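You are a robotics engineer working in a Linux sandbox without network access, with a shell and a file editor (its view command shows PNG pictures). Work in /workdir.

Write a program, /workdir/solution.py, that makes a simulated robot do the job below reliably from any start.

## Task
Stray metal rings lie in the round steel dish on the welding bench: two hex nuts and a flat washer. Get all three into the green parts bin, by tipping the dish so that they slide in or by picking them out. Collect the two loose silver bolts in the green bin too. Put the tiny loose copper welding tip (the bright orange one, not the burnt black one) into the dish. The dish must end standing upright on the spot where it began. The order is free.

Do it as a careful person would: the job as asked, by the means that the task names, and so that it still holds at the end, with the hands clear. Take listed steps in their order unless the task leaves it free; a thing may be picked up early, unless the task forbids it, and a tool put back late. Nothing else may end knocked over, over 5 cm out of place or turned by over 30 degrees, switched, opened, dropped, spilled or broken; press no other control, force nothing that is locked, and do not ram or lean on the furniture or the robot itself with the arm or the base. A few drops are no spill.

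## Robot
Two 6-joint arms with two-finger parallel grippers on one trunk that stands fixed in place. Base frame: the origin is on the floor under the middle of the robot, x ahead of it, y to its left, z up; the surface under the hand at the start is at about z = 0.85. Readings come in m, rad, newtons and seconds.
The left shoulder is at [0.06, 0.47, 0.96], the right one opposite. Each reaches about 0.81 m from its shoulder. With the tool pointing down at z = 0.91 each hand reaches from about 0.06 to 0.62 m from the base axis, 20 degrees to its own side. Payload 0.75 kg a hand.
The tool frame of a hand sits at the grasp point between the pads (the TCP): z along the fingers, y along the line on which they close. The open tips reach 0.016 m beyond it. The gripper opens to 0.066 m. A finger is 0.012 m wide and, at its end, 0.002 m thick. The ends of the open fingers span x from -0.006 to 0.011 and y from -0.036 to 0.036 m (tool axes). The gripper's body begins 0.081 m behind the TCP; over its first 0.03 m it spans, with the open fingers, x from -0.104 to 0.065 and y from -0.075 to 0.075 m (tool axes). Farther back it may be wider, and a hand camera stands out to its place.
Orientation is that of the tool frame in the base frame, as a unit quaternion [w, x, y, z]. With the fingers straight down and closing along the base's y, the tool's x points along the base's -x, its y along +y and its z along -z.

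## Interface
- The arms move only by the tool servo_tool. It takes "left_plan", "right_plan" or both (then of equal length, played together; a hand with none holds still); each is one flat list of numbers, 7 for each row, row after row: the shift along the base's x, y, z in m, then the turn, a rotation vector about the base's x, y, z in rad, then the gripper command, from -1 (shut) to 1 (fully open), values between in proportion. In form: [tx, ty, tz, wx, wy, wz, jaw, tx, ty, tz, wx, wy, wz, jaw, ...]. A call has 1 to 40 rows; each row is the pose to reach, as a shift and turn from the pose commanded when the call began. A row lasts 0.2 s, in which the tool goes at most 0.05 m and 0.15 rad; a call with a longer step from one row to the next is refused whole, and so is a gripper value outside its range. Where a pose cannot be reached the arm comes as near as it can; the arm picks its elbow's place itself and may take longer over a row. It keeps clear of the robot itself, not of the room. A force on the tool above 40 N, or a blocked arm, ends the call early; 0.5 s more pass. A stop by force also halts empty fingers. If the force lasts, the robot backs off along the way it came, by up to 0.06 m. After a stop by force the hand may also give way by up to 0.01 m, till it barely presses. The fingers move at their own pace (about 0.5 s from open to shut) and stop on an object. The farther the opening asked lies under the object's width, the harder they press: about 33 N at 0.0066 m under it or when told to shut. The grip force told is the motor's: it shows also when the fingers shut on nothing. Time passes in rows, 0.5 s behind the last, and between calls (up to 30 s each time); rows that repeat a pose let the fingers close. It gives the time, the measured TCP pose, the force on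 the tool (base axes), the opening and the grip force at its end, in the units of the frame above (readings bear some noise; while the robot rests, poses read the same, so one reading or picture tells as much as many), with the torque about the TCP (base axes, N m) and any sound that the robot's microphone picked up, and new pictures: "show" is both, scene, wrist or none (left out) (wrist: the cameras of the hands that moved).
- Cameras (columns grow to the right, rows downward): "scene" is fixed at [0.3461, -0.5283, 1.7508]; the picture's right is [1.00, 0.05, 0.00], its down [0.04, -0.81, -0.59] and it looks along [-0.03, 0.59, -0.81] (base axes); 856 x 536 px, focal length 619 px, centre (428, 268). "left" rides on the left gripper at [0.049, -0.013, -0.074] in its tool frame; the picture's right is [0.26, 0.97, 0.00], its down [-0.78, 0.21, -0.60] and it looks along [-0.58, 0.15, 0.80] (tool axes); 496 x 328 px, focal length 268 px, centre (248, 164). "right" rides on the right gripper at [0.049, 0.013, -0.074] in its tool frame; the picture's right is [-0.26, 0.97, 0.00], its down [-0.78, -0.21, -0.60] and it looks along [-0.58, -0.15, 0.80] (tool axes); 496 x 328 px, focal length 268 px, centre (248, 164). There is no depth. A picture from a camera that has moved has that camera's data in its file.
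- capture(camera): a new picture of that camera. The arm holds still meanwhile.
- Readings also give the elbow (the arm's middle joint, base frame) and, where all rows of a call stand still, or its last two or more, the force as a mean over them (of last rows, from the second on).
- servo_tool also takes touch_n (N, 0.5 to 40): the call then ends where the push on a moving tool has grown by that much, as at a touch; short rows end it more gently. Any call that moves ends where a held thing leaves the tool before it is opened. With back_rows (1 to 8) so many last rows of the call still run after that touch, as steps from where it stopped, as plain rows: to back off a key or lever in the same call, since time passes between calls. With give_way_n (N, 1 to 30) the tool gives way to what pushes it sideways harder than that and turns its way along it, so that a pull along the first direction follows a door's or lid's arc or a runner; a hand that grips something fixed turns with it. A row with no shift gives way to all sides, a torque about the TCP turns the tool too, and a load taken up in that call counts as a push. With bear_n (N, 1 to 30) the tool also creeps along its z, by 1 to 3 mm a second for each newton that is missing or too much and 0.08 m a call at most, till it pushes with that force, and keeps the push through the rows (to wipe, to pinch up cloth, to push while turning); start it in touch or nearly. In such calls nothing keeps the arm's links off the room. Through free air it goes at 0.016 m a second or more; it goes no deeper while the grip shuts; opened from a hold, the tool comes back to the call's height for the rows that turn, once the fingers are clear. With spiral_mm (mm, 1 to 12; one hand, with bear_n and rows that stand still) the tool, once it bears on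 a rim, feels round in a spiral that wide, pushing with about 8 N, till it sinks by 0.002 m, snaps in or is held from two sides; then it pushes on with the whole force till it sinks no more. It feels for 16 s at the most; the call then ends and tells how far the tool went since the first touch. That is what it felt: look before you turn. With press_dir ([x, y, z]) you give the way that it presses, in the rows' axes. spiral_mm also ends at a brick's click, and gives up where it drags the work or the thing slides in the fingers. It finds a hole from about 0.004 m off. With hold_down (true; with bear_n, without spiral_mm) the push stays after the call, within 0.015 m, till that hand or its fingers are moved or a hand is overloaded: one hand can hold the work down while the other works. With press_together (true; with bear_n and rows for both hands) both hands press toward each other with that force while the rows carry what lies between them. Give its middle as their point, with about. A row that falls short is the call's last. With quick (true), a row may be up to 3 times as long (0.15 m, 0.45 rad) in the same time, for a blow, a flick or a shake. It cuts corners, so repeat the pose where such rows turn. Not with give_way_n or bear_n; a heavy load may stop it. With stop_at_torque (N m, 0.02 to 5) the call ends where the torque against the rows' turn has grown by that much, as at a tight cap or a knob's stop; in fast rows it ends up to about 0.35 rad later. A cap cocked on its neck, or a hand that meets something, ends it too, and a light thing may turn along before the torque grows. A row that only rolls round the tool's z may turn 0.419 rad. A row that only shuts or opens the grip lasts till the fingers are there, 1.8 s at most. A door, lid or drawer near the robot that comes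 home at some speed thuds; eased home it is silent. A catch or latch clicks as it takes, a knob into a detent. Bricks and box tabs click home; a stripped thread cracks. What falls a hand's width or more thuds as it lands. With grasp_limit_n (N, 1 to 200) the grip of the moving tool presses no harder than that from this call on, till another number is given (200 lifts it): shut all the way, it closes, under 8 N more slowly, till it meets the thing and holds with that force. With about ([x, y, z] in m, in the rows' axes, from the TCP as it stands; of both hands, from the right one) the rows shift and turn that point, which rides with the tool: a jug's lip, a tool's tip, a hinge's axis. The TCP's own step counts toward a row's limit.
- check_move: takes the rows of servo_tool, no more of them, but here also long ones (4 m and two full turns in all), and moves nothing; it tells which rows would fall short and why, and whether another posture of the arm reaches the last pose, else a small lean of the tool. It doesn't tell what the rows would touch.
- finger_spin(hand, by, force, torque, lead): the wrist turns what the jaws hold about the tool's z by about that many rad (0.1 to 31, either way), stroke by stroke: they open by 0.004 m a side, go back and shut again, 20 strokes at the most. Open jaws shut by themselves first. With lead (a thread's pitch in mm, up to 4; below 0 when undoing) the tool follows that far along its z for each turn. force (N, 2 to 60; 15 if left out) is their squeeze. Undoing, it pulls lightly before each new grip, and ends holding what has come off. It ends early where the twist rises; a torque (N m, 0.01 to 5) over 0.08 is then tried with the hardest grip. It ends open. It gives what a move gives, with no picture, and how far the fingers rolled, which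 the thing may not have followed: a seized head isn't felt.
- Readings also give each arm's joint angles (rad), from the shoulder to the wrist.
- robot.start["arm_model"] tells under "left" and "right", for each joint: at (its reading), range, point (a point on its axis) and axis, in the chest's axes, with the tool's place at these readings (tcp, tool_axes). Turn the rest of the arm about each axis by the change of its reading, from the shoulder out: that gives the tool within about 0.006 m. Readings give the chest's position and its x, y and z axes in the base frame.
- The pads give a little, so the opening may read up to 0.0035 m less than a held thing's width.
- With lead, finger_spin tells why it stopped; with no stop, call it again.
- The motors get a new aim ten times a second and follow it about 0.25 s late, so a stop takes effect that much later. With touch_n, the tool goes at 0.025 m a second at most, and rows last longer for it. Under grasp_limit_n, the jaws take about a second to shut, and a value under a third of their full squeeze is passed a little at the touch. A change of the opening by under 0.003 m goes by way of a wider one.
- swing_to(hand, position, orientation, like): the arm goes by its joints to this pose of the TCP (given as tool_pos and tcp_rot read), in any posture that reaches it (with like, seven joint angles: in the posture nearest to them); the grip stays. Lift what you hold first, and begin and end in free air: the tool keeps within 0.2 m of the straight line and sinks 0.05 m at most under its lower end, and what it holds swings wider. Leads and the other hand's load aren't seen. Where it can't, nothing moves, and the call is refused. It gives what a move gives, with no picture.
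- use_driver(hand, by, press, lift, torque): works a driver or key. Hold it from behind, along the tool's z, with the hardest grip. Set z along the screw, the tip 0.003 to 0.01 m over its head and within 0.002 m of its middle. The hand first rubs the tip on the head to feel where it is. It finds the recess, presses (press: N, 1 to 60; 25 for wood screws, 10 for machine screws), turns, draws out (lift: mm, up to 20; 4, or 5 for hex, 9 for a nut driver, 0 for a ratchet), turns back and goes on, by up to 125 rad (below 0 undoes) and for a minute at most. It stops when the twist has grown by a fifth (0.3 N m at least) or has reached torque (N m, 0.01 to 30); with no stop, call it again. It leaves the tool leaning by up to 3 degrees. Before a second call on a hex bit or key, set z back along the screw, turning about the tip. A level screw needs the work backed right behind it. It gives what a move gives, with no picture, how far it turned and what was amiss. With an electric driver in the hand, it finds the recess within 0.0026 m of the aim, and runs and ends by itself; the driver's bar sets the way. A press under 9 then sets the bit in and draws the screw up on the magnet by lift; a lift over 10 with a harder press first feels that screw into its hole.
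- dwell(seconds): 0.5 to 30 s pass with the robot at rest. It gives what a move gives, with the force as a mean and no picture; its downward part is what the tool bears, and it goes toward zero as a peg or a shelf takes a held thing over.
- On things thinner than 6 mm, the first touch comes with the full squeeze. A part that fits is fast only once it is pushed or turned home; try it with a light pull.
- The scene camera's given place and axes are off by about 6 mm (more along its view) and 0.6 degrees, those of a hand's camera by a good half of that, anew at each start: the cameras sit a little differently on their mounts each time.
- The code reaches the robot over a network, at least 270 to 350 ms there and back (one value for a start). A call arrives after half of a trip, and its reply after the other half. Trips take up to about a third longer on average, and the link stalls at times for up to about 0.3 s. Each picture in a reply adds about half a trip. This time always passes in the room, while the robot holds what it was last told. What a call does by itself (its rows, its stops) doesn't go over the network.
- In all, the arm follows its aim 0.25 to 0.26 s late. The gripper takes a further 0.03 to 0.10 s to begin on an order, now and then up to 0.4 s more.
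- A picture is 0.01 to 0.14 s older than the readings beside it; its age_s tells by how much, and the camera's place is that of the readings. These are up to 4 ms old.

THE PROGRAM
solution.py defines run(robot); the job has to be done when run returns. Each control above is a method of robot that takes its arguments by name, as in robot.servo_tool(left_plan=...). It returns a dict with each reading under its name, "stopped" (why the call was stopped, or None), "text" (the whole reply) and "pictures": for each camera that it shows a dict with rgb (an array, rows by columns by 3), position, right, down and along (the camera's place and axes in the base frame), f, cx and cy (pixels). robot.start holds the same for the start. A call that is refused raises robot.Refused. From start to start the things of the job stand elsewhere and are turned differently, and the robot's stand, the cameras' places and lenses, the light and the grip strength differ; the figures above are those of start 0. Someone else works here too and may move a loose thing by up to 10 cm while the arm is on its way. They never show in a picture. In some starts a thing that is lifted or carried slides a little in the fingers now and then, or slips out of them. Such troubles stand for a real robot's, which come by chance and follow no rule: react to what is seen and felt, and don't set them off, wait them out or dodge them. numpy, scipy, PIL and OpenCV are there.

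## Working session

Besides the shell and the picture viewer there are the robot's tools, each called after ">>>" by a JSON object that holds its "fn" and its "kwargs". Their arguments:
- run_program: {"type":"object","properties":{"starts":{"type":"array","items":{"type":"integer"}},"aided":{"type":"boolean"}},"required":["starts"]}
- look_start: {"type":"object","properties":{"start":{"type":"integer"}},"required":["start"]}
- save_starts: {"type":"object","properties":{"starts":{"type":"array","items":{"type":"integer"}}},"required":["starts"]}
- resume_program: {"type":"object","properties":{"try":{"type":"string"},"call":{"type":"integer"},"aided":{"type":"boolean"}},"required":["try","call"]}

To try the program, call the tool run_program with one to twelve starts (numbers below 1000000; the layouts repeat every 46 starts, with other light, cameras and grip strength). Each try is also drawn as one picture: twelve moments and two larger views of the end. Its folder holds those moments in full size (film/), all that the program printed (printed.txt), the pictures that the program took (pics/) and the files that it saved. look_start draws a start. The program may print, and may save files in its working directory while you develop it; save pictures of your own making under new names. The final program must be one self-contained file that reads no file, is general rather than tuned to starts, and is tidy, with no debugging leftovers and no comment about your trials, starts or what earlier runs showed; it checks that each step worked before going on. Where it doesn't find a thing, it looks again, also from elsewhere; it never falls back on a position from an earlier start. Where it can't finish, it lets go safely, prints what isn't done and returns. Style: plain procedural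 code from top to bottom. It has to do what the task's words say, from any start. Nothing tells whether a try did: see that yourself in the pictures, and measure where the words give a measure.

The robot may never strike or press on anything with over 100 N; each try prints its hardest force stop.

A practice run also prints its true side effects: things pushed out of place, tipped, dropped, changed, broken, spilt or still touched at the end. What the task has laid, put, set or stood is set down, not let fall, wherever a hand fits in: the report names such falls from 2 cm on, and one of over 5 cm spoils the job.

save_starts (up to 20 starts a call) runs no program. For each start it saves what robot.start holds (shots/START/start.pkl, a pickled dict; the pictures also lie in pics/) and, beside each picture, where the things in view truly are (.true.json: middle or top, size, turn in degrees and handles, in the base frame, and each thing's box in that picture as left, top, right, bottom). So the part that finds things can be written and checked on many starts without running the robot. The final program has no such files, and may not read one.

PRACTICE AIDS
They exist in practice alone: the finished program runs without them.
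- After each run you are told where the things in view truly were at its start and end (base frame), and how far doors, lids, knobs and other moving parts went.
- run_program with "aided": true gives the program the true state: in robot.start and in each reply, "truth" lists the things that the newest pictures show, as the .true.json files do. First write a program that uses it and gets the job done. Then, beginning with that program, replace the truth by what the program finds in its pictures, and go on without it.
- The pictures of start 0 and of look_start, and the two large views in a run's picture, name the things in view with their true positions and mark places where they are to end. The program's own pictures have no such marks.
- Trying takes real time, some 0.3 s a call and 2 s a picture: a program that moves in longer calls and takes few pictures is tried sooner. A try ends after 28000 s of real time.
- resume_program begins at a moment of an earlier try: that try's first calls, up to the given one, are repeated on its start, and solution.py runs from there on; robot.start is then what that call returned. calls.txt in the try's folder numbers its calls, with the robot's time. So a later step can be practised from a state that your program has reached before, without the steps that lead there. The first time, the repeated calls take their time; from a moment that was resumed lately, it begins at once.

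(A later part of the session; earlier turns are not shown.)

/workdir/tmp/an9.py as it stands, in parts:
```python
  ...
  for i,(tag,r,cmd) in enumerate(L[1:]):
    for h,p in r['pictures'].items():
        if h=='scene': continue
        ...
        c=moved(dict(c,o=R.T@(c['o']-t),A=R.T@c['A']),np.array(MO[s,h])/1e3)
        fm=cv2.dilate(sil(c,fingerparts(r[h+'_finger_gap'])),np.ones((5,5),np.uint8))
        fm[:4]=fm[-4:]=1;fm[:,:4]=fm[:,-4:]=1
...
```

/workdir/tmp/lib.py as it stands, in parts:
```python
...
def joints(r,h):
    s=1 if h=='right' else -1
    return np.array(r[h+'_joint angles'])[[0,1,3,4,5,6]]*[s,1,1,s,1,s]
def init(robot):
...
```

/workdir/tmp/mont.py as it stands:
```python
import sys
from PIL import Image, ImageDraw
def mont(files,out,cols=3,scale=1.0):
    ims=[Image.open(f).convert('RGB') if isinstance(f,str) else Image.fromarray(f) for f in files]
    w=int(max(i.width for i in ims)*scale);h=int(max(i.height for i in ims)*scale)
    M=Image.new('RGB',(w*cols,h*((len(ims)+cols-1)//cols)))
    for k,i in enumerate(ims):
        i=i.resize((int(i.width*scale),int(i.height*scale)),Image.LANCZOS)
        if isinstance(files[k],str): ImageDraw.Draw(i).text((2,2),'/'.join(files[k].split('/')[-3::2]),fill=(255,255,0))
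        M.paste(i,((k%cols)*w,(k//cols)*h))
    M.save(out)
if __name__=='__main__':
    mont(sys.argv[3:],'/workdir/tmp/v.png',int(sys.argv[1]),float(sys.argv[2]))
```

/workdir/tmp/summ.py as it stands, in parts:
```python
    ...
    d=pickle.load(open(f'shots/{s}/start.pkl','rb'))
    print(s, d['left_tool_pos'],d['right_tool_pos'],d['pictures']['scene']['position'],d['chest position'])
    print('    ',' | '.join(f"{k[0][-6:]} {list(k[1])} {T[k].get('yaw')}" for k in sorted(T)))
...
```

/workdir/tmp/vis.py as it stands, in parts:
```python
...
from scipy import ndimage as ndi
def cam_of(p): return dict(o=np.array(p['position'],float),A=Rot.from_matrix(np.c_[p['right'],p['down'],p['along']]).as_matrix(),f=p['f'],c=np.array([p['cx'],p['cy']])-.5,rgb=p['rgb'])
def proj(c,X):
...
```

View /workdir/tmp/v.png

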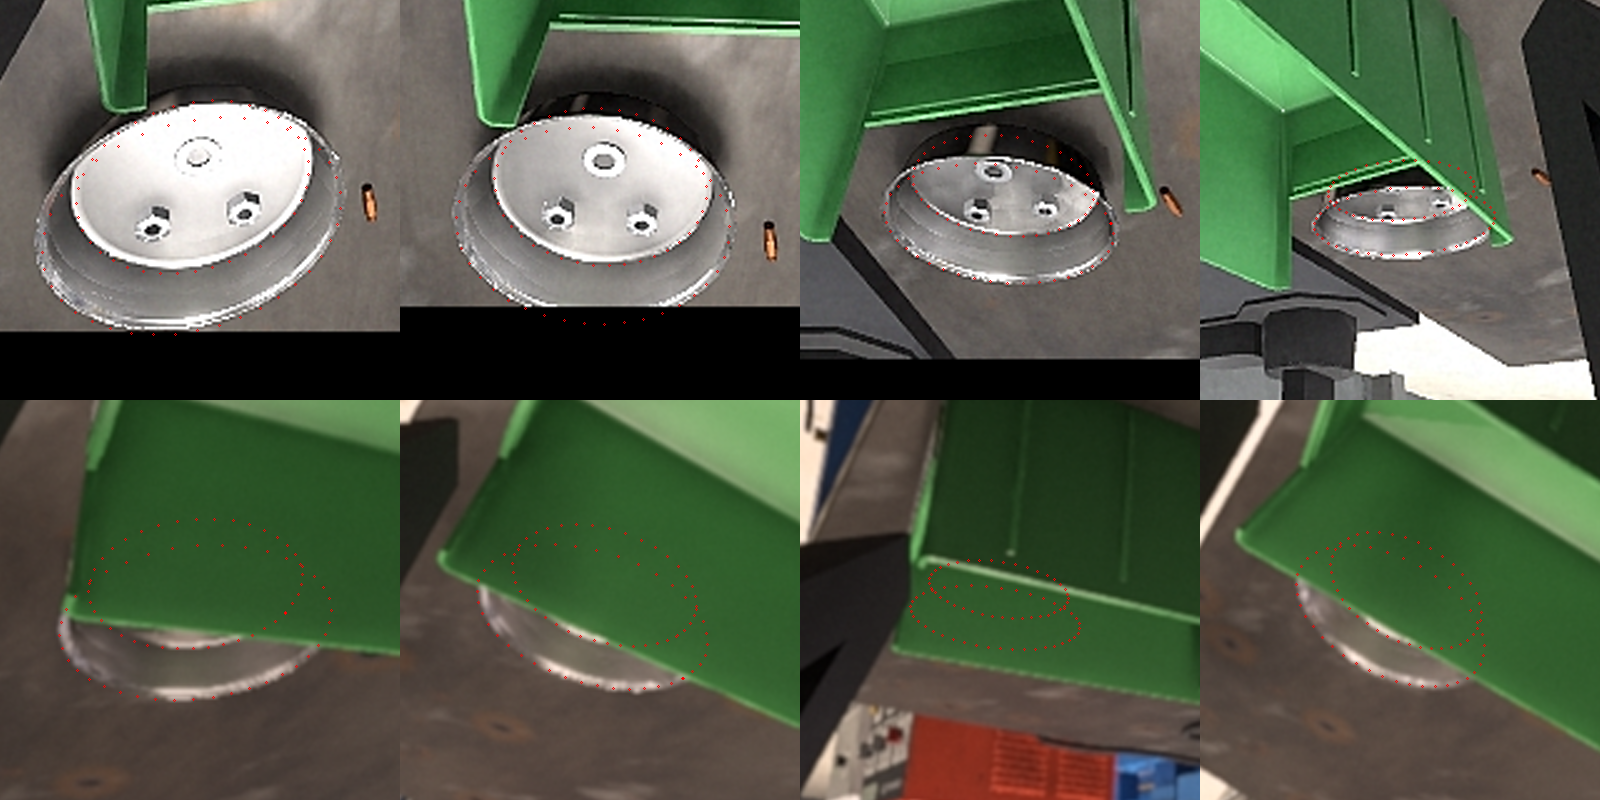

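```bash
cd /workdir; mkdir -p src; cat > src/p1.py <<'E'
"""Pick the rings and bolts into the green bin, then put the copper tip into the steel dish.

Each arm first calibrates its joints and its camera against the bin and its own fingertips.
Every thing is then found, measured from close up, pinched on the surface and set down low.
Lengths are in metres, angles in radians, and poses are true poses in the base frame.
"""
from itertools import product
from types import SimpleNamespace as Record

import cv2
import numpy as np
from scipy import ndimage
from scipy.optimize import least_squares
from scipy.spatial.transform import Rotation

BENCH = 0.85
AREA = np.array([[0.16, -0.68], [0.80, 0.68]])  # corners of the bench area within reach
UP = np.array([0.0, 0.0, 1.0])
DOWN = np.diag([-1.0, 1.0, -1.0])  # tool axes with the fingers straight down

# The bin, with x toward its low front: half sizes at the top and the foot, and heights.
BIN_TOP, BIN_FOOT, BIN_NOTCH = (0.118, 0.075), (0.115, 0.072), 0.063
BIN_HEIGHT, BIN_FRONT, BIN_FLOOR = 0.123, 0.0665, 0.004
# The dish: radius and height of its rim and of its floor.
DISH_RIM, DISH_FLOOR = (0.072, 0.042), (0.060, 0.014)

OPEN = 0.066
FINGERTIPS = np.array([0.003, 0.0, 0.016])  # between the fingers' ends, in the tool frame
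HAND_BOXES = [  # opposite corners in the tool frame
    [(-0.032, -0.075, -0.099), (0.032, 0.075, -0.076)],  # crossbar
    [(0.036, -0.024, -0.092), (0.065, 0.024, -0.069)],  # camera
    [(-0.108, -0.024, -0.143), (-0.085, 0.024, -0.100)],  # housing, outer part
    [(-0.085, -0.024, -0.143), (-0.055, 0.024, -0.108)],  # housing, inner part
    [(-0.055, -0.024, -0.140), (0.055, 0.024, -0.113)],  # brackets
    [(-0.032, -0.032, -0.220), (0.032, 0.032, -0.099)],  # motor and wrist
]


# ---------------------------------------------------------------- geometry

def turn(axis, angle):
    return Rotation.from_rotvec(np.multiply.outer(angle, np.eye(3)["xyz".index(axis)])).as_matrix()


def rotation(vector):
    return Rotation.from_rotvec(vector).as_matrix()


def length(vector):
    return np.linalg.norm(vector, axis=-1)


def corners(low, high):
    return np.array(list(product(*zip(low, high))))


def circle(middle, radius, height, count=72):
    angle = np.linspace(0, 2 * np.pi, count, endpoint=False)
    return np.c_[middle[0] + radius * np.cos(angle), middle[1] + radius * np.sin(angle),
                 np.full(count, BENCH + height)]


def changed(record, **fields):
    return Record(**{**vars(record), **fields})


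# ---------------------------------------------------------------- arm model

def make_arm(start, name):
    model = start["arm_model"][name]
    points = np.array(model["point"])
    upper = points[3] - points[1]
    arm = Record(name=name, side=1 if name == "left" else -1,
                 shoulder=points[1] + start["chest position"], upper=length(upper),
                 fore=length(points[5] - points[3]), hand=length(model["tcp"] - points[5]),
                 crook=np.arccos(upper[2] / length(upper)) - model["at"][1],
                 offset=np.zeros(6), gap=OPEN, mount=None, synced=False)
    arm.aim = read_joints(start, arm)
    return arm


def read_joints(reply, arm):
    mirror = np.array([-arm.side, 1, 1, -arm.side, 1, -arm.side])
    return np.delete(reply[arm.name + "_joint angles"], 2) * mirror


def forward(arm, joints):
    """TCP position and tool axes for one set of joint angles or for many."""
    waist, shoulder, elbow, twist, bend, roll = np.transpose(joints)
    upper = turn("z", waist) @ turn("y", shoulder + arm.crook)
    fore = turn("z", waist) @ turn("y", shoulder + elbow)
    axes = fore @ turn("z", twist) @ turn("y", bend) @ turn("z", roll)
    reach = arm.upper * upper + arm.fore * fore + arm.hand * axes
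    return arm.shoulder + reach[..., 2], axes


def inverse(arm, position, axes):
    """Elbow-up joint angles for one pose or for many; out of reach the arm comes out straight."""
    wrist = position - arm.hand * axes[..., 2] - arm.shoulder
    span = length(wrist)
    waist = np.arctan2(wrist[..., 1], wrist[..., 0])
    slope = np.arccos(wrist[..., 2] / span)
    above, below = (np.arccos(np.clip((a * a + span * span - b * b) / (2 * a * span), -1, 1))
                    for a, b in ((arm.upper, arm.fore), (arm.fore, arm.upper)))
    rest = np.swapaxes(turn("z", waist) @ turn("y", slope + below), -1, -2) @ axes
    return np.stack([waist, slope - above - arm.crook, above + below + arm.crook,
                     np.arctan2(rest[..., 1, 2], rest[..., 0, 2]),
                     np.arccos(np.clip(rest[..., 2, 2], -1, 1)),
                     np.arctan2(rest[..., 2, 1], -rest[..., 2, 0])], axis=-1)


def true_joints(job, arm):
    return read_joints(job.reply, arm) + arm.offset


def tool_pose(job, arm):
    return forward(arm, true_joints(job, arm))


def finger_hulls(gap):
    """The corners of both fingers in the tool frame."""
    half = gap / 2
    finger = np.vstack([corners((-0.003, half, 0.016), (0.009, half + 0.003, 0.016)),
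                        corners((-0.030, half, -0.066), (0.030, half + 0.028, -0.045))])
    return [finger, finger * [1, -1, 1]]


E
cat > src/p2.py <<'E'
# ---------------------------------------------------------------- cameras

def given_camera(picture):
    axes = Rotation.from_matrix(np.c_[picture["right"], picture["down"], picture["along"]])
    return Record(origin=np.array(picture["position"], float), axes=axes.as_matrix(),
                  f=picture["f"], centre=np.array([picture["cx"], picture["cy"]]) - 0.5,
                  rgb=np.asarray(picture["rgb"], np.float32))


def nudged(view, error):
    return changed(view, origin=view.origin + error[:3], axes=rotation(error[3:]) @ view.axes)


def project(view, points):
    local = (points - view.origin) @ view.axes
    return view.centre + view.f * local[..., :2] / np.maximum(local[..., 2:], 1e-3)


def back_project(view, pixel, height):
    ray = view.axes @ np.r_[(pixel - view.centre) / view.f, 1]
    return view.origin + ray * (BENCH + height - view.origin[2]) / min(ray[2], -1e-3)


def sample(image, pixels):
    return ndimage.map_coordinates(image, [pixels[..., 1], pixels[..., 0]], order=1,
                                   mode="nearest", output=np.float32)


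def silhouette(view, hulls):
    mask = np.zeros(view.rgb.shape[:2], np.uint8)
    for hull in hulls:
        pixels = np.round(np.clip(project(view, hull), -4000, 4000) * 16).astype(np.int32)
        cv2.fillConvexPoly(mask, cv2.convexHull(pixels), 1, shift=4)
    return mask


def grown(mask, pixels):
    disc = cv2.getStructuringElement(cv2.MORPH_ELLIPSE, (2 * pixels + 1, 2 * pixels + 1))
    return cv2.dilate(mask.astype(np.uint8), disc)


def signed_distance(mask):
    inside = mask.astype(np.uint8)
    return np.where(inside, 0.5 - cv2.distanceTransform(inside, cv2.DIST_L2, 5),
                    cv2.distanceTransform(1 - inside, cv2.DIST_L2, 5) - 0.5)


def arm_hulls(arm, joints):
    """Convex pieces that enclose the whole arm."""
    position, axes = forward(arm, joints)
    elbow = arm.shoulder + arm.upper * turn("z", joints[0]) @ turn("y", joints[1] + arm.crook) @ UP
    wrist = position - arm.hand * axes[:, 2]
    girth = corners([-0.04] * 3, [0.04] * 3)
    hand = finger_hulls(arm.gap) + [corners(*box) for box in HAND_BOXES]
    return ([np.vstack([elbow + girth, end + girth]) for end in (arm.shoulder, wrist)]
            + [hull @ axes.T + position for hull in hand])


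def located(view, error):
    """The view with its camera placed by these joint offsets, or by this scene camera error."""
    if view.arm is None:
        camera = nudged(view.given, error)
        return changed(view, origin=camera.origin, axes=camera.axes)
    position, axes = forward(view.arm, view.joints + error)
    return changed(view, origin=position + axes @ view.arm.mount.origin,
                   axes=axes @ view.arm.mount.axes)


def current_view(job, arm):
    """The newest picture of that hand (None: the scene), with the part that the robot hides."""
    given = given_camera(job.reply["pictures"][arm.name if arm else "scene"])
    if arm is None:
        view = located(changed(given, given=given, arm=None), job.scene_error)
        hulls = [hull for each in job.arms for hull in arm_hulls(each, true_joints(job, each))]
        view.hidden = grown(silhouette(view, hulls), 6)
    else:
        view = located(changed(given, arm=arm, joints=read_joints(job.reply, arm)), arm.offset)
        fingers = finger_hulls(job.reply[arm.name + "_finger_gap"])
        view.hidden = grown(silhouette(arm.mount, fingers), 2)
    view.hidden[:3] = view.hidden[-3:] = view.hidden[:, :3] = view.hidden[:, -3:] = 1
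    return view


def look(job, arm=None):
    job.reply = job.robot.capture(camera=arm.name if arm else "scene")
    return current_view(job, arm)


def finger_outline(gap):
    """Points on the fingers' edges as a hand camera sees them, and the edges' directions."""
    points, directions = [], []
    for side in (-1, 1):
        half = side * gap / 2
        for start, step, sense in (
                ((0.0083, half + side * 0.0025, 0.016), (0.0059, side * 0.0116, -0.028), -side),
                ((0.0083, half, 0.016), (-0.0096, 0, 0), side),
                ((-0.0013, half, 0.016), (-0.0099, side * 0.0027, -0.028), side)):
            points.append(start + np.outer(np.linspace(0.12, 0.88, 11), step))
            directions.append(np.outer(np.full(11, sense), step))
    return np.vstack(points), np.vstack(directions)


def fit_mount(arm, replies):
    """Where the camera sits on the tool, from the open fingers in the pictures of these replies."""
    cameras = [given_camera(reply["pictures"][arm.name]) for reply in replies]
    poses = [forward(arm, read_joints(reply, arm)) for reply in replies]
    origins = [(camera.origin - position) @ axes for camera, (position, axes) in zip(cameras, poses)]
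    mount = changed(cameras[0], origin=np.mean(origins, axis=0), axes=poses[0][1].T @ cameras[0].axes)
    bright = cv2.GaussianBlur(np.mean([c.rgb.max(axis=2) for c in cameras], axis=0), (0, 0), 0.8)
    points, directions = finger_outline(replies[0][arm.name + "_finger_gap"])
    outward = (project(mount, points + 0.01 * directions) - project(mount, points))[:, ::-1] * [-1, 1]
    outward /= length(outward)[:, None]

    shifts = np.array(list(product(np.arange(-0.012, 0.0121, 0.001), repeat=3)))
    pixels, shade = project(mount, points - shifts[:, None]), np.log(bright + 10)
    contrast = sample(shade, pixels + 2 * outward) - sample(shade, pixels - 2 * outward)
    best = np.clip(contrast, -0.3, 0.5).mean(axis=1).argmax()

    steps = np.arange(-3, 3.01, 0.1)
    line = pixels[best] + steps[:, None, None] * outward
    rise = sample(bright, line + outward) - sample(bright, line - outward)
    edges = pixels[best] + steps[ndimage.gaussian_filter1d(rise, 5, axis=0).argmax(axis=0), None] * outward

    def misfit(error):
        miss = ((project(nudged(mount, error), points) - edges) * outward).sum(axis=1)
        return np.r_[miss / 0.5, error[:3] / 0.003, error[3:] / 0.006]

    return nudged(mount, least_squares(misfit, np.r_[shifts[best], 0, 0, 0], x_scale=0.003,
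                                       loss="soft_l1").x)


# ---------------------------------------------------------------- the bin

def green_mask(view):
    red, green, blue = cv2.split(cv2.GaussianBlur(view.rgb, (0, 0), 0.7))
    return ndimage.binary_opening((green - np.maximum(red, blue)) / (green + 12) > 0.19)


def from_bin(pose, points):
    return np.asarray(points) @ turn("z", pose[2]).T + [pose[0], pose[1], BENCH]


def bin_corner(end, side, height):
    half = np.add(BIN_FOOT, np.subtract(BIN_TOP, BIN_FOOT) * height / BIN_HEIGHT)
    return np.array([end * half[0], side * half[1], height])


def bin_walls():
    """The bin's walls as quadrangles in its own frame."""
    walls = [[bin_corner(*a, 0), bin_corner(*b, 0), bin_corner(*b, top), bin_corner(*a, top)]
             for a, b, top in (((1, 1), (-1, 1), BIN_HEIGHT), ((-1, 1), (-1, -1), BIN_HEIGHT),
                               ((-1, -1), (1, -1), BIN_HEIGHT), ((1, -1), (1, 1), BIN_FRONT))]
    for side in (-1, 1):
        low, high = bin_corner(1, side, BIN_FRONT), bin_corner(1, side, BIN_HEIGHT)
        walls.append([low, high] + [[x, side * BIN_NOTCH, z] for x, _, z in (high, low)])
    return np.array(walls)


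def bin_outline(view, pose):
    """Those points on the bin's edges (in its own frame) that show as its outline in the view."""
    walls = bin_walls()
    points = np.vstack([np.linspace(a, b, int(length(b - a) / 0.005))[1:-1]
                        for wall in walls for a, b in zip(wall, np.roll(wall, 1, axis=0))])
    points = np.unique(points.round(5), axis=0)
    pixels = project(view, from_bin(pose, points))
    depth = sample(signed_distance(silhouette(view, from_bin(pose, walls))), pixels)
    return points[(np.abs(depth) < 1.3) & (sample(view.hidden, pixels) == 0)]


def green_distance(view):
    """Pixels to the outline of the green area, which is carried on behind what hides it."""
    nearest = ndimage.distance_transform_edt(view.hidden, return_distances=False, return_indices=True)
    green = ndimage.binary_fill_holes(green_mask(view)[nearest[0], nearest[1]])
    return cv2.GaussianBlur(signed_distance(green), (0, 0), 1)


def softened(miss, scale):
    return miss / np.sqrt(1 + np.abs(miss) / scale) / (2 * scale)


def bin_overlap(view, pose, green):
    model, seen = silhouette(view, from_bin(pose, bin_walls())), view.hidden == 0
    either = (green | model) & grown(model, 12) & seen
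    return (green & model & seen).sum() / (either.sum() + 50)


def refine_bin(view, pose):
    distance = green_distance(view)
    for scale in (8, 3, 1):
        points, before = bin_outline(view, pose), pose

        def misfit(trial):
            miss = sample(distance, project(view, from_bin(trial, points)))
            return np.r_[softened(miss, scale), (trial - before) / [0.02, 0.02, 0.2]]

        pose = solve(misfit, pose)
    return pose


def solve(misfit, start):
    """Least squares, with difference steps large enough for values read from pictures."""
    fit = least_squares(lambda x: misfit(start + x - 1), np.ones(len(start)), diff_step=1e-4,
                        x_scale=0.01, max_nfev=15, ftol=1e-4)
    return start + fit.x - 1


def in_area(point):
    return bool(np.all((AREA[0] < point[:2]) & (point[:2] < AREA[1])))


def find_bin(view):
    """The bin's x, y and heading, or None."""
    green = green_mask(view)
    _, _, stats, middles = cv2.connectedComponentsWithStats(grown(green, 3))
    patches = [(area, back_project(view, middle, BIN_HEIGHT / 2))
               for area, middle in zip(stats[1:, cv2.CC_STAT_AREA], middles[1:])]
    patches = [patch for patch in patches if patch[0] > 800 and in_area(patch[1])]
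    if not patches:
        return None
    x, y, _ = max(patches, key=lambda patch: patch[0])[1]
    poses = [refine_bin(view, np.array([x, y, heading])) for heading in np.arange(8) * np.pi / 4]
    overlaps = [bin_overlap(view, pose, green) for pose in poses]
    return poses[np.argmax(overlaps)] if max(overlaps) > 0.75 else None


def fit_calibration(job, views, pose):
    """Fit the bin's pose, the scene camera's error and all joint offsets to the bin's outlines."""
    spread = np.r_[[0.006] * 3, [0.01] * 3, [0.02, 0.008, 0.008, 0.05, 0.025, 0.04] * 2]
    distances = [green_distance(view) for view in views]
    slots = [{None: 3, "left": 9, "right": 15}[view.arm and view.arm.name] for view in views]
    values = np.r_[pose, np.zeros(18)]

    def placed(trial):
        return [located(view, trial[slot:slot + 6]) for view, slot in zip(views, slots)]

    for scale in (16, 8, 4, 2, 1, 1):
        outlines = [bin_outline(view, values[:3]) for view in placed(values)]

        def misses(trial):
            return np.concatenate([sample(distance, project(view, from_bin(trial[:3], points)))
                                   for view, distance, points in zip(placed(trial), distances, outlines)])

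        values = solve(lambda trial: np.r_[softened(misses(trial), scale), trial[3:] / spread], values)
    return np.minimum(np.abs(misses(values)), 6).mean(), values


E
cat > tmp/t_cal.py <<'E'
import pickle,sys,json,time
exec(open('src/p1.py').read()+open('src/p2.py').read())
np.set_printoptions(suppress=True,linewidth=200)
def mkjob(st):
    job=Record(reply=st,arms=[make_arm(st,n) for n in('left','right')],scene_error=np.zeros(6))
    for a in job.arms: a.mount=fit_mount(a,[st])
    return job
if 1:
  out=[]
  for s in range(36):
    st=pickle.load(open(f'shots/{s}/start.pkl','rb'));job=Record(reply=st,arms=[make_arm(st,n) for n in('left','right')],scene_error=np.zeros(6))
    B=[t for t in json.load(open(f'shots/{s}/pics/000_scene.true.json'))['things'] if t['name']=='parts bin'][0]
    t=time.time();v=current_view(job,None);p=find_bin(v)
    out.append(f"{s}: "+('None' if p is None else f"{np.round((p[:2]-B['centre'][:2])*1e3)} {(np.degrees(p[2])-B['yaw']+90+180)%360-180:.0f} {bin_overlap(v,p,green_mask(v)):.2f}"))
  print(' | '.join(out),time.time()-t)
_,X=pickle.load(open('tmp/cal.pkl','rb'));rng=np.random.default_rng(0)
for k,s in enumerate((7,23,34)):
    L=pickle.load(open(f'runs/005_start{s}/log.pkl','rb'));job=mkjob(L[0][1]);V={'left':[],'right':[],'scene':[]}
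    B=[t for t in L[0][1]['truth'] if t['name']=='parts bin'][0];a=np.radians(B['yaw']-90);bt=np.array(B['centre'][:2])-.0037*np.array([np.cos(a),np.sin(a)])
    for _,r,_ in L[1:]:
        job.reply=r
        for h in r['pictures']: V[h].append(current_view(job,{'left':job.arms[0],'right':job.arms[1],'scene':None}[h]))
    p=find_bin(V['scene'][0])
    for rep in range(4):
        vs=[V['scene'][0]]+[V[h][i] for h in('left','right') for i in rng.integers(0,5,4)+[0,6,11,17]]
        t=time.time();F=[fit_calibration(job,vs,p+[0,0,f]) for f in(0,np.pi)];e,x=min(F,key=lambda f:f[0])
        print(s,np.round([f[0] for f in F],2),np.round((x[:2]-bt)*1e3),np.round(np.degrees(x[9:]-X[2*k:2*k+2].ravel()),1),round(time.time()-t,1))
E
python3 tmp/t_cal.py
```

```text
0: None | 1: None | 2: [9. 6.] 1 0.81 | 3: [-0. -3.] -1 0.93 | 4: [-14.   6.] 1 0.79 | 5: [-1.  8.] 2 0.76 | 6: [-2. 21.] -0 0.89 | 7: None | 8: [2. 8.] -1 0.77 | 9: None | 10: None | 11: [18. -0.] 2 0.93 | 12: [-21.   4.] -0 0.81 | 13: [ 2. -4.] 1 0.91 | 14: [10. 15.] -2 0.93 | 15: None | 16: None | 17: None | 18: [-21.  -4.] -179 0.84 | 19: None | 20: None | 21: [-6.  4.] 0 0.84 | 22: None | 23: [-3. -7.] 1 0.83 | 24: None | 25: [ 7. -0.] -1 0.83 | 26: [2. 3.] -0 0.84 | 27: [5. 0.] 1 0.96 | 28: [-12. -13.] 0 0.79 | 29: [-18.  -2.] 3 0.80 | 30: [-8. -4.] 0 0.87 | 31: None | 32: None | 33: [ 6. -5.] -179 0.80 | 34: None | 35: [3. 4.] 1 0.86 0.7987396717071533Traceback (most recent call last):
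  File "/workdir/tmp/t_cal.py", line 26, in <module>
    t=time.time();F=[fit_calibration(job,vs,p+[0,0,f]) for f in(0,np.pi)];e,x=min(F,key=lambda f:f[0])
                                            ~^~~~~~~~
TypeError: unsupported operand type(s) for +: 'NoneType' and 'list'
```

```bash
cd /workdir; python3 - <<'E'
s=open('src/p2.py').read()
s=s.replace("""    return ndimage.binary_opening((green - np.maximum(red, blue)) / (green + 12) > 0.19)
""","""    excess = (green - np.maximum(red, blue)) / (np.minimum(green, 100) + 12)
    return ndimage.binary_fill_holes(ndimage.binary_opening(excess > 0.19))
""")
open('src/p2.py','w').write(s)
E
python3 tmp/t_cal.py
```

```text
0: None | 1: [8. 5.] -0 0.79 | 2: [9. 6.] 1 0.81 | 3: [-0. -3.] -1 0.93 | 4: [-14.   6.] 1 0.79 | 5: [-1.  7.] 2 0.80 | 6: [-3. 21.] -0 0.89 | 7: [5. 5.] 1 0.77 | 8: [2. 8.] -1 0.77 | 9: [-2.  1.] -2 0.79 | 10: None | 11: [18. -0.] 2 0.93 | 12: [-21.   4.] -0 0.81 | 13: [ 2. -4.] 1 0.91 | 14: [10. 15.] -2 0.93 | 15: None | 16: None | 17: None | 18: [-21.  -4.] -179 0.91 | 19: None | 20: None | 21: [-6.  4.] 0 0.84 | 22: None | 23: [-3. -7.] 1 0.83 | 24: None | 25: [ 7. -0.] -1 0.83 | 26: [2. 3.] -0 0.84 | 27: [ 5. -0.] 1 0.96 | 28: [-12. -13.] 0 0.78 | 29: [-18.  -2.] 3 0.81 | 30: [-8. -4.] 0 0.87 | 31: None | 32: [-8.  5.] 2 0.77 | 33: [ 6. -5.] -179 0.89 | 34: None | 35: [3. 4.] 1 0.86 1.1901359558105469
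7 [2.76 3.34] [ 1. -0.] [ 0.   1.2 -1.5  0.2  1.1  0.  -0.3  0.5 -0.8  0.1  0.7  0.1] 3.0
7 [2.53 3.22] [2. 1.] [ 0.4  0.9 -0.7  0.1  0.4  0.4 -0.2  0.3 -0.3 -0.1  0.1  0. ] 3.3
7 [2.7  3.91] [3. 1.] [ 0.5  0.2  0.2 -0.1 -0.2 -0.4 -0.2  0.4 -0.5 -0.1  0.2  0.2] 3.6
7 [2.61 3.22] [1. 4.] [ 0.6  0.8 -0.7  0.2  0.9  0.1  0.   0.2 -0.  -0.1 -0.4  0.1] 3.2
23 [3.94 4.55] [ 38. -29.] [  8.3 -10.5  -3.7 -10.8  12.   -9.7  -5.3   0.9  -0.7  -0.2   0.1   0.1] 5.1
23 [3.73 4.43] [-29.  16.] [ 18.1  -3.1  -0.5 -18.9  12.8   5.6   3.8   1.1  -1.6  -0.3   1.8  -0.2] 5.5
23 [4.2  4.45] [-5.  4.] [-2.5 -8.2 -4.6  0.6 11.5  8.6  0.7  0.2 -0.1 -0.3 -0.1 -0.3] 5.3
23 [4.39 4.85] [ 14. -15.] [-0.  -8.7 -3.8 -1.7  9.5 14.9 -2.1  0.8 -0.8 -0.4  1.  -1.2] 5.0Traceback (most recent call last):
  File "/workdir/tmp/t_cal.py", line 26, in <module>
    t=time.time();F=[fit_calibration(job,vs,p+[0,0,f]) for f in(0,np.pi)];e,x=min(F,key=lambda f:f[0])
                                            ~^~~~~~~~
TypeError: unsupported operand type(s) for +: 'NoneType' and 'list'
```

```bash
cd /workdir; python3 - <<'E'
s=open('src/p2.py').read()
s=s.replace('''"""The bin's walls as quadrangles in its own frame."""''','''"""The bin's walls and bottom as quadrangles in its own frame."""''')
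s=s.replace("""    for side in (-1, 1):
        low, high = bin_corner""","""    walls.append([wall[0] for wall in walls])
    for side in (-1, 1):
        low, high = bin_corner""")
open('src/p2.py','w').write(s)
E
python3 tmp/t_cal.py
```

```text
0: [-12.  11.] 1 0.97 | 1: [6. 5.] -0 0.99 | 2: [8. 6.] 1 0.97 | 3: [-0. -3.] -1 0.98 | 4: [-14.   6.] 1 0.97 | 5: [-2.  6.] 1 0.97 | 6: [-2. 18.] -0 0.95 | 7: [4. 5.] -0 0.98 | 8: [1. 9.] -1 0.97 | 9: [-4.  1.] -1 0.98 | 10: [-10.  -3.] -0 0.97 | 11: [20. -1.] 2 0.96 | 12: [-21.   4.] 0 0.97 | 13: [ 3. -4.] 1 0.95 | 14: [11. 13.] -1 0.98 | 15: [-3. -8.] -0 0.95 | 16: [  0. -13.] 0 0.98 | 17: [ 3. -8.] -1 0.95 | 18: [-21.  -4.] 1 0.98 | 19: [-1. -6.] 0 0.95 | 20: [-8. 14.] -0 0.96 | 21: [-6.  4.] -0 0.97 | 22: [-4. -3.] 1 0.97 | 23: [-3. -7.] 1 0.97 | 24: [-6.  8.] -0 0.98 | 25: [ 7. -0.] -1 0.96 | 26: [2. 3.] 0 0.97 | 27: [4. 0.] 1 0.96 | 28: [-13. -13.] 0 0.98 | 29: [-19.  -2.] 2 0.95 | 30: [-8. -4.] 0 0.96 | 31: [-9. -5.] 0 0.97 | 32: [-9.  5.] 1 0.98 | 33: [ 8. -4.] 1 0.96 | 34: [9. 2.] -0 0.97 | 35: [3. 4.] 0 0.97 0.815615177154541
7 [0.86 1.87] [5. 1.] [ 0.3  0.9 -1.1  0.3  0.4  0.1 -0.4 -0.   0.1 -0.1 -0.1  0. ] 1.8
7 [0.75 1.91] [4. 3.] [ 0.7  0.1  0.1  0.1 -0.2  0.5 -0.2  0.1 -0.1 -0.1 -0.  -0.1] 2.2
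7 [0.75 2.15] [5. 1.] [ 0.5  0.2  0.1  0.3 -0.3  0.1 -0.4  0.1 -0.1 -0.1  0.   0.3] 2.8
7 [0.82 1.8 ] [4. 4.] [ 0.7  0.4 -0.2  0.2  0.2  0.3 -0.2 -0.1  0.4 -0.1 -0.6 -0. ] 2.5
23 [3.49 3.8 ] [ 112. -110.] [ 14.1  -5.7  -2.8 -13.1   4.7   6.4 -17.5   0.7  -0.6  -0.1   0.    0.1] 4.6
23 [2.87 3.71] [-8.  8.] [ 17.3  -3.3  -0.9 -17.5   9.9   6.8   0.9   0.3  -0.4   0.2   0.2   0. ] 2.9
23 [3.32 3.56] [-9.  7.] [-0.4 -9.5 -4.9 -2.1 13.  10.9  1.5  0.1 -0.2 -0.4  0.2  0.4] 3.1
23 [3.32 4.36] [2. 3.] [ 2.7 -9.6 -5.1 -2.8 13.2 16.4  0.2  0.3 -0.3 -0.5 -0.2  0.9] 3.1
34 [0.9  2.24] [3. 3.] [ 0.7  0.1  0.1 -0.  -0.2  0.9 -0.2  0.2 -0.1  0.1 -0.5  0.2] 1.9
34 [0.95 2.4 ] [ 1. -0.] [ 0.1  0.   0.3  0.3 -0.6  0.1  0.1  0.4 -0.5 -0.2  0.4  0.3] 2.0
34 [0.97 2.53] [1. 5.] [ 0.9 -0.2  0.3 -0.3  0.4  0.4  0.   0.5 -0.4  0.2 -0.2  0.1] 1.7
34 [1.02 2.27] [1. 1.] [-0.2 -0.2  0.3  0.6 -0.2  0.3  0.1  0.4 -0.3 -0.1 -0.4  0.9] 1.9
```

```bash
cd /workdir; cat > tmp/t2.py <<'E'
import pickle,sys,json,time
sys.path.insert(0,'tmp')
from mont import mont
exec(open('src/p1.py').read()+open('src/p2.py').read())
L=pickle.load(open(f'runs/005_start23/log.pkl','rb'));st=L[0][1]
job=Record(reply=st,arms=[make_arm(st,n) for n in('left','right')],scene_error=np.zeros(6))
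for a in job.arms: a.mount=fit_mount(a,[st])
ims=[]
for _,r,_ in L[3:24:4]:
    job.reply=r
    if 'left' not in r['pictures']: continue
    v=current_view(job,job.arms[0]);im=v.rgb.astype(np.uint8).copy();d=green_distance(v);im[np.abs(d)<.7]=(255,0,0);im[grown(v.hidden,1)>v.hidden]=(0,0,255);ims.append(im)
mont(ims,'tmp/v.png')
R=[]
for s in range(36):
    st=pickle.load(open(f'shots/{s}/start.pkl','rb'))
    for c,p in st['pictures'].items():
        f=p['rgb'].reshape(-1,3).astype(float)+1;m=(f.min(1)>35)&(f.max(1)<200)&(f.min(1)/f.max(1)>.7);R.append(np.r_[np.median(f[m]/f[m][:,1:2],0),np.median(f[m][:,1])])
print(np.percentile(R,[0,5,50,95,100],axis=0).round(2))
E
python3 tmp/t2.py
```

```text
[[  0.96   1.     0.89  66.  ]
 [  0.99   1.     0.93  69.35]
 [  1.04   1.     0.96  92.  ]
 [  1.08   1.     1.   106.65]
 [  1.17   1.     1.02 116.  ]]
```

View /workdir/tmp/v.png

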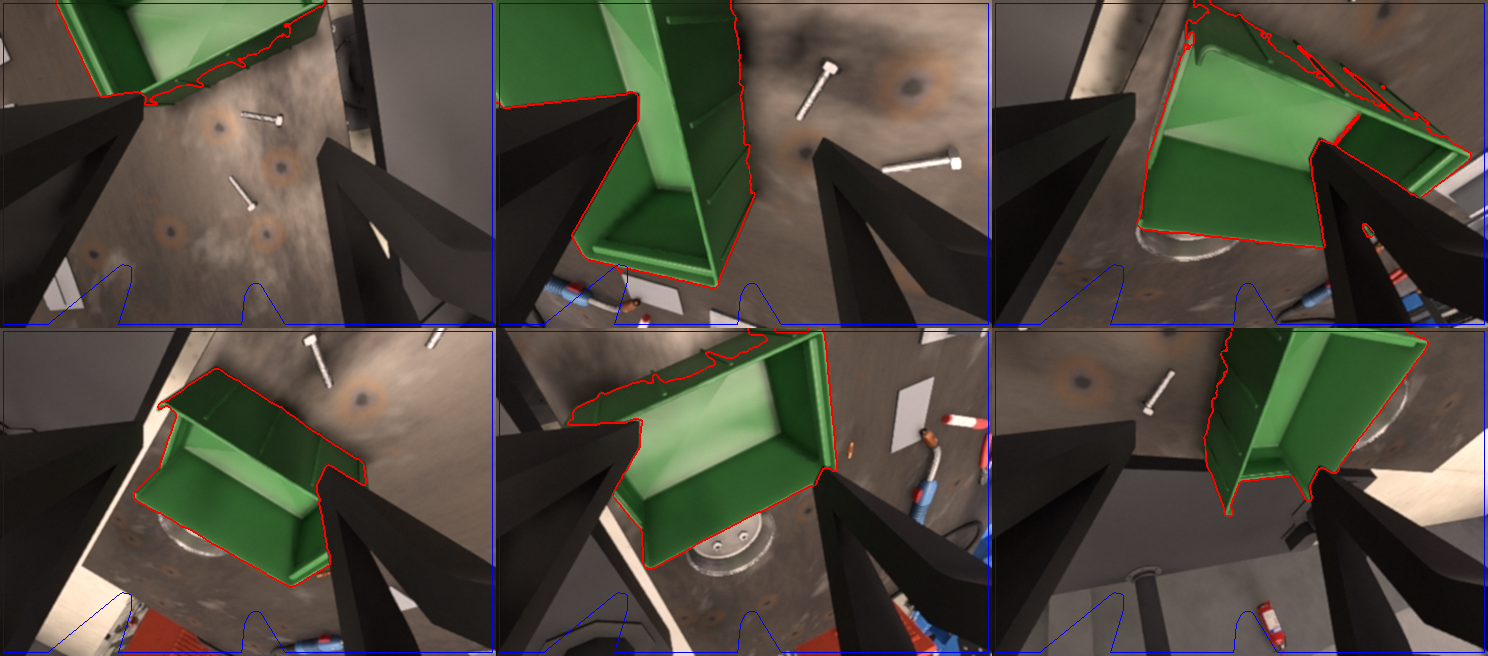

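```bash
cd /workdir; python3 - <<'E'
s=open('src/p1.py').read()
s=s.replace('crook=np.arccos(upper[2] / length(upper)) - model["at"][1],','crook=np.arccos(upper[2] / length(upper)) * np.sign(upper[0]) - model["at"][1],')
open('src/p1.py','w').write(s)
s=open('src/p2.py').read()
s=s.replace('''def nudged(view''','''def white_balance(picture):
    """Gains that make the picture's dull parts, mostly the bench, a neutral grey."""
    colours = np.asarray(picture["rgb"], np.float32).reshape(-1, 3) + 1
    low, high = colours.min(axis=1), colours.max(axis=1)
    dull = colours[(low > 30) & (high < 200) & (low > 0.68 * high)]
    return np.median(dull[:, 1:2] / dull, axis=0)


def nudged(view''')
s=s.replace('''    given = given_camera(job.reply["pictures"][arm.name if arm else "scene"])
''','''    name = arm.name if arm else "scene"
    given = given_camera(job.reply["pictures"][name])
    given.rgb *= job.gains[name]
''')
s=s.replace("excess > 0.19","excess > 0.16")
s=s.replace('rgb=np.asarray(picture["rgb"], np.float32))','rgb=np.array(picture["rgb"], np.float32))')
open('src/p2.py','w').write(s)
for f in ('tmp/t_cal.py','tmp/t2.py'):
    s=open(f).read().replace("scene_error=np.zeros(6))","scene_error=np.zeros(6),gains={n:white_balance(p) for n,p in st['pictures'].items()})");open(f,'w').write(s)
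E
python3 tmp/t_cal.py; python3 tmp/t2.py
```

```text
0: [-12.  11.] 1 0.97 | 1: [6. 5.] -0 0.98 | 2: [8. 6.] 1 0.97 | 3: [ 0. -3.] -1 0.98 | 4: [-14.   6.] 1 0.97 | 5: [-2.  7.] 0 0.97 | 6: [-2. 18.] -0 0.95 | 7: [4. 5.] -0 0.98 | 8: [2. 9.] -1 0.98 | 9: [-3.  1.] -1 0.98 | 10: [-9. -3.] -0 0.97 | 11: [20. -1.] 2 0.96 | 12: [-20.   4.] 0 0.97 | 13: [ 2. -4.] 1 0.97 | 14: [11. 13.] -1 0.98 | 15: [-2. -8.] -0 0.97 | 16: [  1. -13.] 0 0.97 | 17: [ 4. -8.] -1 0.95 | 18: [-20.  -4.] 1 0.98 | 19: [-1. -6.] 0 0.97 | 20: [-8. 13.] -0 0.97 | 21: [-6.  4.] -0 0.97 | 22: [-3. -3.] 1 0.97 | 23: [-2. -7.] 1 0.97 | 24: [-6.  8.] -0 0.99 | 25: [ 8. -1.] -1 0.97 | 26: [2. 3.] 0 0.98 | 27: [4. 0.] 1 0.97 | 28: [-13. -12.] -0 0.97 | 29: [-19.  -2.] 2 0.96 | 30: [-8. -4.] 0 0.96 | 31: [-9. -5.] 0 0.97 | 32: [-9.  5.] 1 0.98 | 33: [ 8. -4.] 1 0.97 | 34: [9. 2.] -0 0.97 | 35: [3. 4.] 0 0.97 1.1835813522338867
7 [0.86 1.86] [3. 0.] [ 0.2  0.8 -1.   0.2  0.5  0.1 -0.2  0.1  0.  -0.1  0.1  0.1] 2.8
7 [0.68 1.81] [3. 3.] [ 0.6  0.2  0.1  0.1 -0.1  0.5 -0.1  0.2 -0.1 -0.2 -0.2 -0.1] 2.9
7 [0.7  2.11] [4. 1.] [ 0.3  0.3  0.   0.2 -0.2  0.  -0.3  0.2 -0.3 -0.1  0.1  0.2] 2.8
7 [0.71 1.69] [2. 3.] [ 0.7  0.5 -0.2  0.1  0.3  0.4 -0.1 -0.   0.5 -0.2 -0.6 -0. ] 2.6
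23 [0.93 1.91] [ 3. -1.] [ 0.3 -0.1  0.2  0.1 -0.2  0.  -0.4  0.7 -0.5 -0.1  0.   0.1] 2.1
23 [0.88 2.23] [-1.  2.] [-0.  -0.1  0.3  0.3 -0.2 -0.2 -0.2  0.4 -0.4  0.3  0.2 -0.2] 2.6
23 [1.06 2.22] [ 3. -2.] [-0.2  0.2 -0.1  0.4 -0.4 -0.7 -0.2  0.3 -0.2 -0.3 -0.1  0.1] 3.1
23 [1.03 2.35] [ 3. -2.] [ 0.   0.1 -0.1  0.1 -0.4 -0.2 -0.4  0.4 -0.4 -0.2  0.3  0.1] 3.3
34 [0.86 2.21] [2. 3.] [ 0.7  0.2  0.  -0.1 -0.2  1.1 -0.1  0.3 -0.1  0.1 -0.5  0.2] 2.2
34 [0.82 2.41] [-1.  1.] [ 0.1  0.   0.3  0.2 -0.4  0.2  0.2  0.5 -0.5 -0.1  0.3  0.4] 2.4
34 [0.92 2.5 ] [-0.  5.] [ 0.9 -0.1  0.3 -0.4  0.5  0.5 -0.   0.5 -0.4  0.3 -0.2 -0. ] 2.5
34 [0.97 2.22] [-0.  1.] [-0.3 -0.2  0.4  0.6 -0.2  0.3  0.2  0.4 -0.3 -0.1 -0.3  0.9] 2.9
[[  0.96   1.     0.89  66.  ]
 [  0.99   1.     0.93  69.35]
 [  1.04   1.     0.96  92.  ]
 [  1.08   1.     1.   106.65]
 [  1.17   1.     1.02 116.  ]]
```

View /workdir/tmp/v.png

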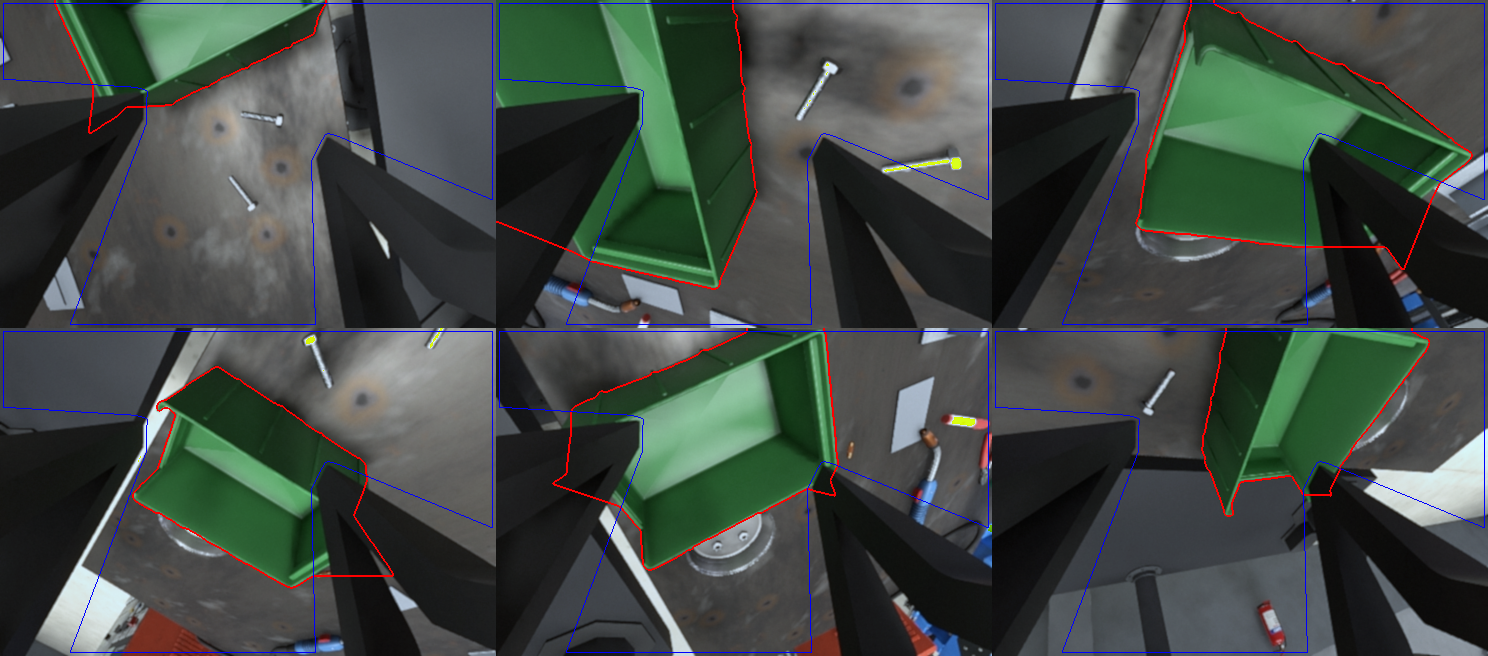

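```bash
cd /workdir; sed -i 's/corners((-0.030, half, -0.066), (0.030, half + 0.028, -0.045))/corners((-0.027, half, -0.066), (0.027, half + 0.027, -0.053))/' src/p1.py
cat > src/p3.py <<'E'
# ---------------------------------------------------------------- moving

def usable(joints):
    low, high = [-2.0, -1.0, 0.52, -1.9, 0.3, -2.9], [2.0, 1.5, 2.6, 1.9, 2.1, 2.9]
    return np.all((low < joints) & (joints < high), axis=-1) & (joints[..., 1] < 1.16)


def send(job, arm, aims, gap=None, rest=0, **options):
    """Command these joint aims in turn, then rest some rows. Tells why it stopped early, if so."""
    arm.gap = arm.gap if gap is None else gap
    steps = [arm.aim]
    for aim in aims:
        positions, axes = forward(arm, np.linspace(steps[-1], aim, 21))
        turns = Rotation.from_matrix(axes[1:] @ np.swapaxes(axes[:-1], 1, 2)).magnitude()
        rows = 20 * max(length(np.diff(positions, axis=0)).max() / 0.04, turns.max() / 0.14)
        steps += list(np.linspace(steps[-1], aim, int(rows) + 2)[1:])
    steps = steps[1:] + steps[-1:] * rest
    for first in range(0, len(steps), 20):
        part = np.array(steps[first:first + 20])
        position, axes = forward(arm, arm.aim)
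        positions, all_axes = forward(arm, part)
        plan = np.c_[positions - position, Rotation.from_matrix(all_axes @ axes.T).as_rotvec(),
                     np.full(len(part), 2 * arm.gap / OPEN - 1)]
        job.reply = job.robot.servo_tool(**{arm.name + "_plan": plan.ravel().tolist()}, **options)
        arm.aim = part[-1]
    return job.reply["stopped"]


def resync(job, arm):
    arm.aim = read_joints(job.reply, arm)
    position, axes = forward(arm, arm.aim)
    job.reply = job.robot.swing_to(hand=arm.name, position=position.tolist(),
                                   orientation=np.roll(Rotation.from_matrix(axes).as_quat(), 1).tolist(),
                                   like=job.reply[arm.name + "_joint angles"])


E
cat > tmp/rec.py <<'E'

import pickle, traceback, zlib, time as _time
np.set_printoptions(suppress=True, linewidth=200, precision=4)
_LOG = []
_NOTES = []
def note(*a): _NOTES.append(f"[{len(_LOG)-1}] " + ' '.join(str(x) for x in a))
class _Rec:
    def __init__(s, r): s.r = r; s.start = r.start; s.Refused = r.Refused; _LOG.append(('start', {}, r.start))
    def __getattr__(s, n):
        def f(**k):
            out = getattr(s.r, n)(**k); _LOG.append((n, k, out))
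            extra = [x for x in out if x not in s.start and 'mean force' not in x and 'allow a turn' not in x]
            if out['stopped'] or extra: note('   !!', n, out['stopped'], [(x, out[x]) for x in extra])
            return out
        return f
_run = run
def run(robot):
    try: _run(_Rec(robot))
    except Exception: note(traceback.format_exc()); print(traceback.format_exc()[-600:])
    finally:
        pickle.dump(_LOG, open('log.pkl', 'wb')); open('notes.txt', 'w').write('\n'.join(_NOTES) + '\n')
E
cat > tmp/x1.py <<'E'
def run(robot):
    st=robot.start
    job=Record(robot=robot,reply=st,arms=[make_arm(st,n) for n in('left','right')],scene_error=np.zeros(6),gains={n:white_balance(p) for n,p in st['pictures'].items()})
    for a in job.arms:
        a.mount=fit_mount(a,[st]); resync(job,a); note('sync',job.reply['time'],np.round((a.aim-read_joints(job.reply,a))*1e3))
    L,a=job.arms
    send(job,L,[inverse(L,L.shoulder+[.24,0,.18],DOWN)])
    a.offset=np.radians([-0.6,-0.3,0.4,1.6,-0.4,-1.1])
    def mv(tips,R,gap=None,tag='',fb=False,rest=1,**k):
        q=inverse(a,tips-R@FINGERTIPS,R);q0=true_joints(job,a)
        lead=a.aim-read_joints(job.reply,a) if fb else 0
        send(job,a,[q-a.offset+lead],gap,rest=rest,**k);rp(tag,tips,q0)
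    def rp(tag,tips,q0):
        p,R=tool_pose(job,a);r=job.reply
        note(tag,'e',np.round((p+R@FINGERTIPS-tips)*1e3,1),'z',np.round((p+R@FINGERTIPS)[2],4),'moved',np.round((true_joints(job,a)-q0)*1e3),'lag',np.round((a.aim-read_joints(r,a))*1e3),'F',r['right_wrist_force'],r['right_finger_gap'],r['right_grip_force'])
    W=lambda r:[t for t in r['truth'] if t['name']=='washer'][0]
    w=W(st)
    for tx,ty in((0,0),(4,0),(0,-20),(-8,0),(0,-35),(0,20)):
        R=turn('z',.6)@turn('x',np.radians(tx))@turn('y',np.radians(ty))@DOWN
        P=np.r_[w['centre'][:2],.864];note('=== tilt',tx,ty,w)
        mv(P+[0,0,.10],R,.04,'high');look(job,a)
        mv(P+[0,0,.04],R,tag='mid');look(job,a)
        mv(P+[0,0,.018],R,tag='low',fb=True);look(job,a)
        mv(P+[0,0,.006],R,tag='near',fb=True)
        mv(P+[0,0,-.005],R,tag='touch',fb=True);look(job,a)
        q0=true_joints(job,a);send(job,a,[a.aim],0);rp('shut',P,q0)
        mv(P+[0,0,.05],R,tag='lift');look(job,a);note(W(job.reply))
        mv(P+[0,0,.012],R,tag='back');mv(P+[0,0,.001],R,tag='back',fb=True);send(job,a,[a.aim],.04)
        mv(P+[0,0,.08],R,tag='up');look(job,a);w=W(job.reply)
E
cat src/p1.py src/p2.py src/p3.py tmp/x1.py tmp/rec.py > solution.py
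```

```text
(no output)
```

>>> {"fn": "run_program", "kwargs": {"starts": [34], "aided": true}}

```text
start 34: the program ran to its end; ended at 8 s after 5 calls; force stops 0; side effects: none; picture: runs/006_start34/film.png
truly, at the start (base frame, m): washer middle [0.37, -0.169, 0.865], turned -90.0 degrees; parts bin middle [0.408, 0.005, 0.912], turned -79.0 degrees; nut middle [0.394, -0.209, 0.868], turned -90.0 degrees; nut middle [0.346, -0.209, 0.868], turned -90.0 degrees; bolt middle [0.379, 0.218, 0.859], turned -116.0 degrees; bolt middle [0.383, 0.374, 0.859], turned -166.0 degrees; new contact tip middle [0.555, -0.14, 0.853], turned 108.0 degrees; steel parts dish middle [0.37, -0.189, 0.871], turned -90.0 degrees
truly, at the end (base frame, m): washer middle [0.37, -0.169, 0.865], turned -90.0 degrees; parts bin middle [0.408, 0.005, 0.912], turned -79.0 degrees; nut middle [0.394, -0.209, 0.868], turned -90.0 degrees; nut middle [0.346, -0.209, 0.868], turned -90.0 degrees; bolt middle [0.379, 0.218, 0.859], turned -116.0 degrees; bolt middle [0.383, 0.374, 0.859], turned -166.0 degrees; new contact tip middle [0.555, -0.14, 0.853], turned 108.0 degrees; steel parts dish middle [0.37, -0.189, 0.871], turned -90.0 degrees; practice plate middle [0.74, -0.15, 0.853], turned -84.0 degrees
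 line 442, in run
    mv(P+[0,0,.10],R,.04,'high');look(job,a)
                                 ~~~~^^^^^^^
  File "solution.py", line 223, in look
    return current_view(job, arm)
  File "solution.py", line 214, in current_view
    view = located(changed(given, arm=arm, joints=read_joints(job.reply, arm)), arm.offset)
                                                  ~~~~~~~~~~~^^^^^^^^^^^^^^^^
  File "solution.py", line 84, in read_joints
    return np.delete(reply[arm.name + "_joint angles"], 2) * mirror
                     ~~~~~^^^^^^^^^^^^^^^^^^^^^^^^^^^^
KeyError: 'right_joint angles'
```

```bash
cd /workdir; python3 - <<'E'
s=open('src/p2.py').read()
a=s.index('def look(job');b=s.index('def finger_outline')
s=s[:a]+s[b:]
open('src/p2.py','w').write(s)
open('src/p3.py','a').write('''def look(job, arm=None):
    """A new view from that hand at rest, or from the scene camera."""
    if arm:
        send(job, arm, [arm.aim], show="wrist")
    else:
        job.reply = {**job.reply, **job.robot.capture(camera="scene")}
    return current_view(job, arm)


''')
E
cat src/p1.py src/p2.py src/p3.py tmp/x1.py tmp/rec.py > solution.py
```

```text
(no output)
```

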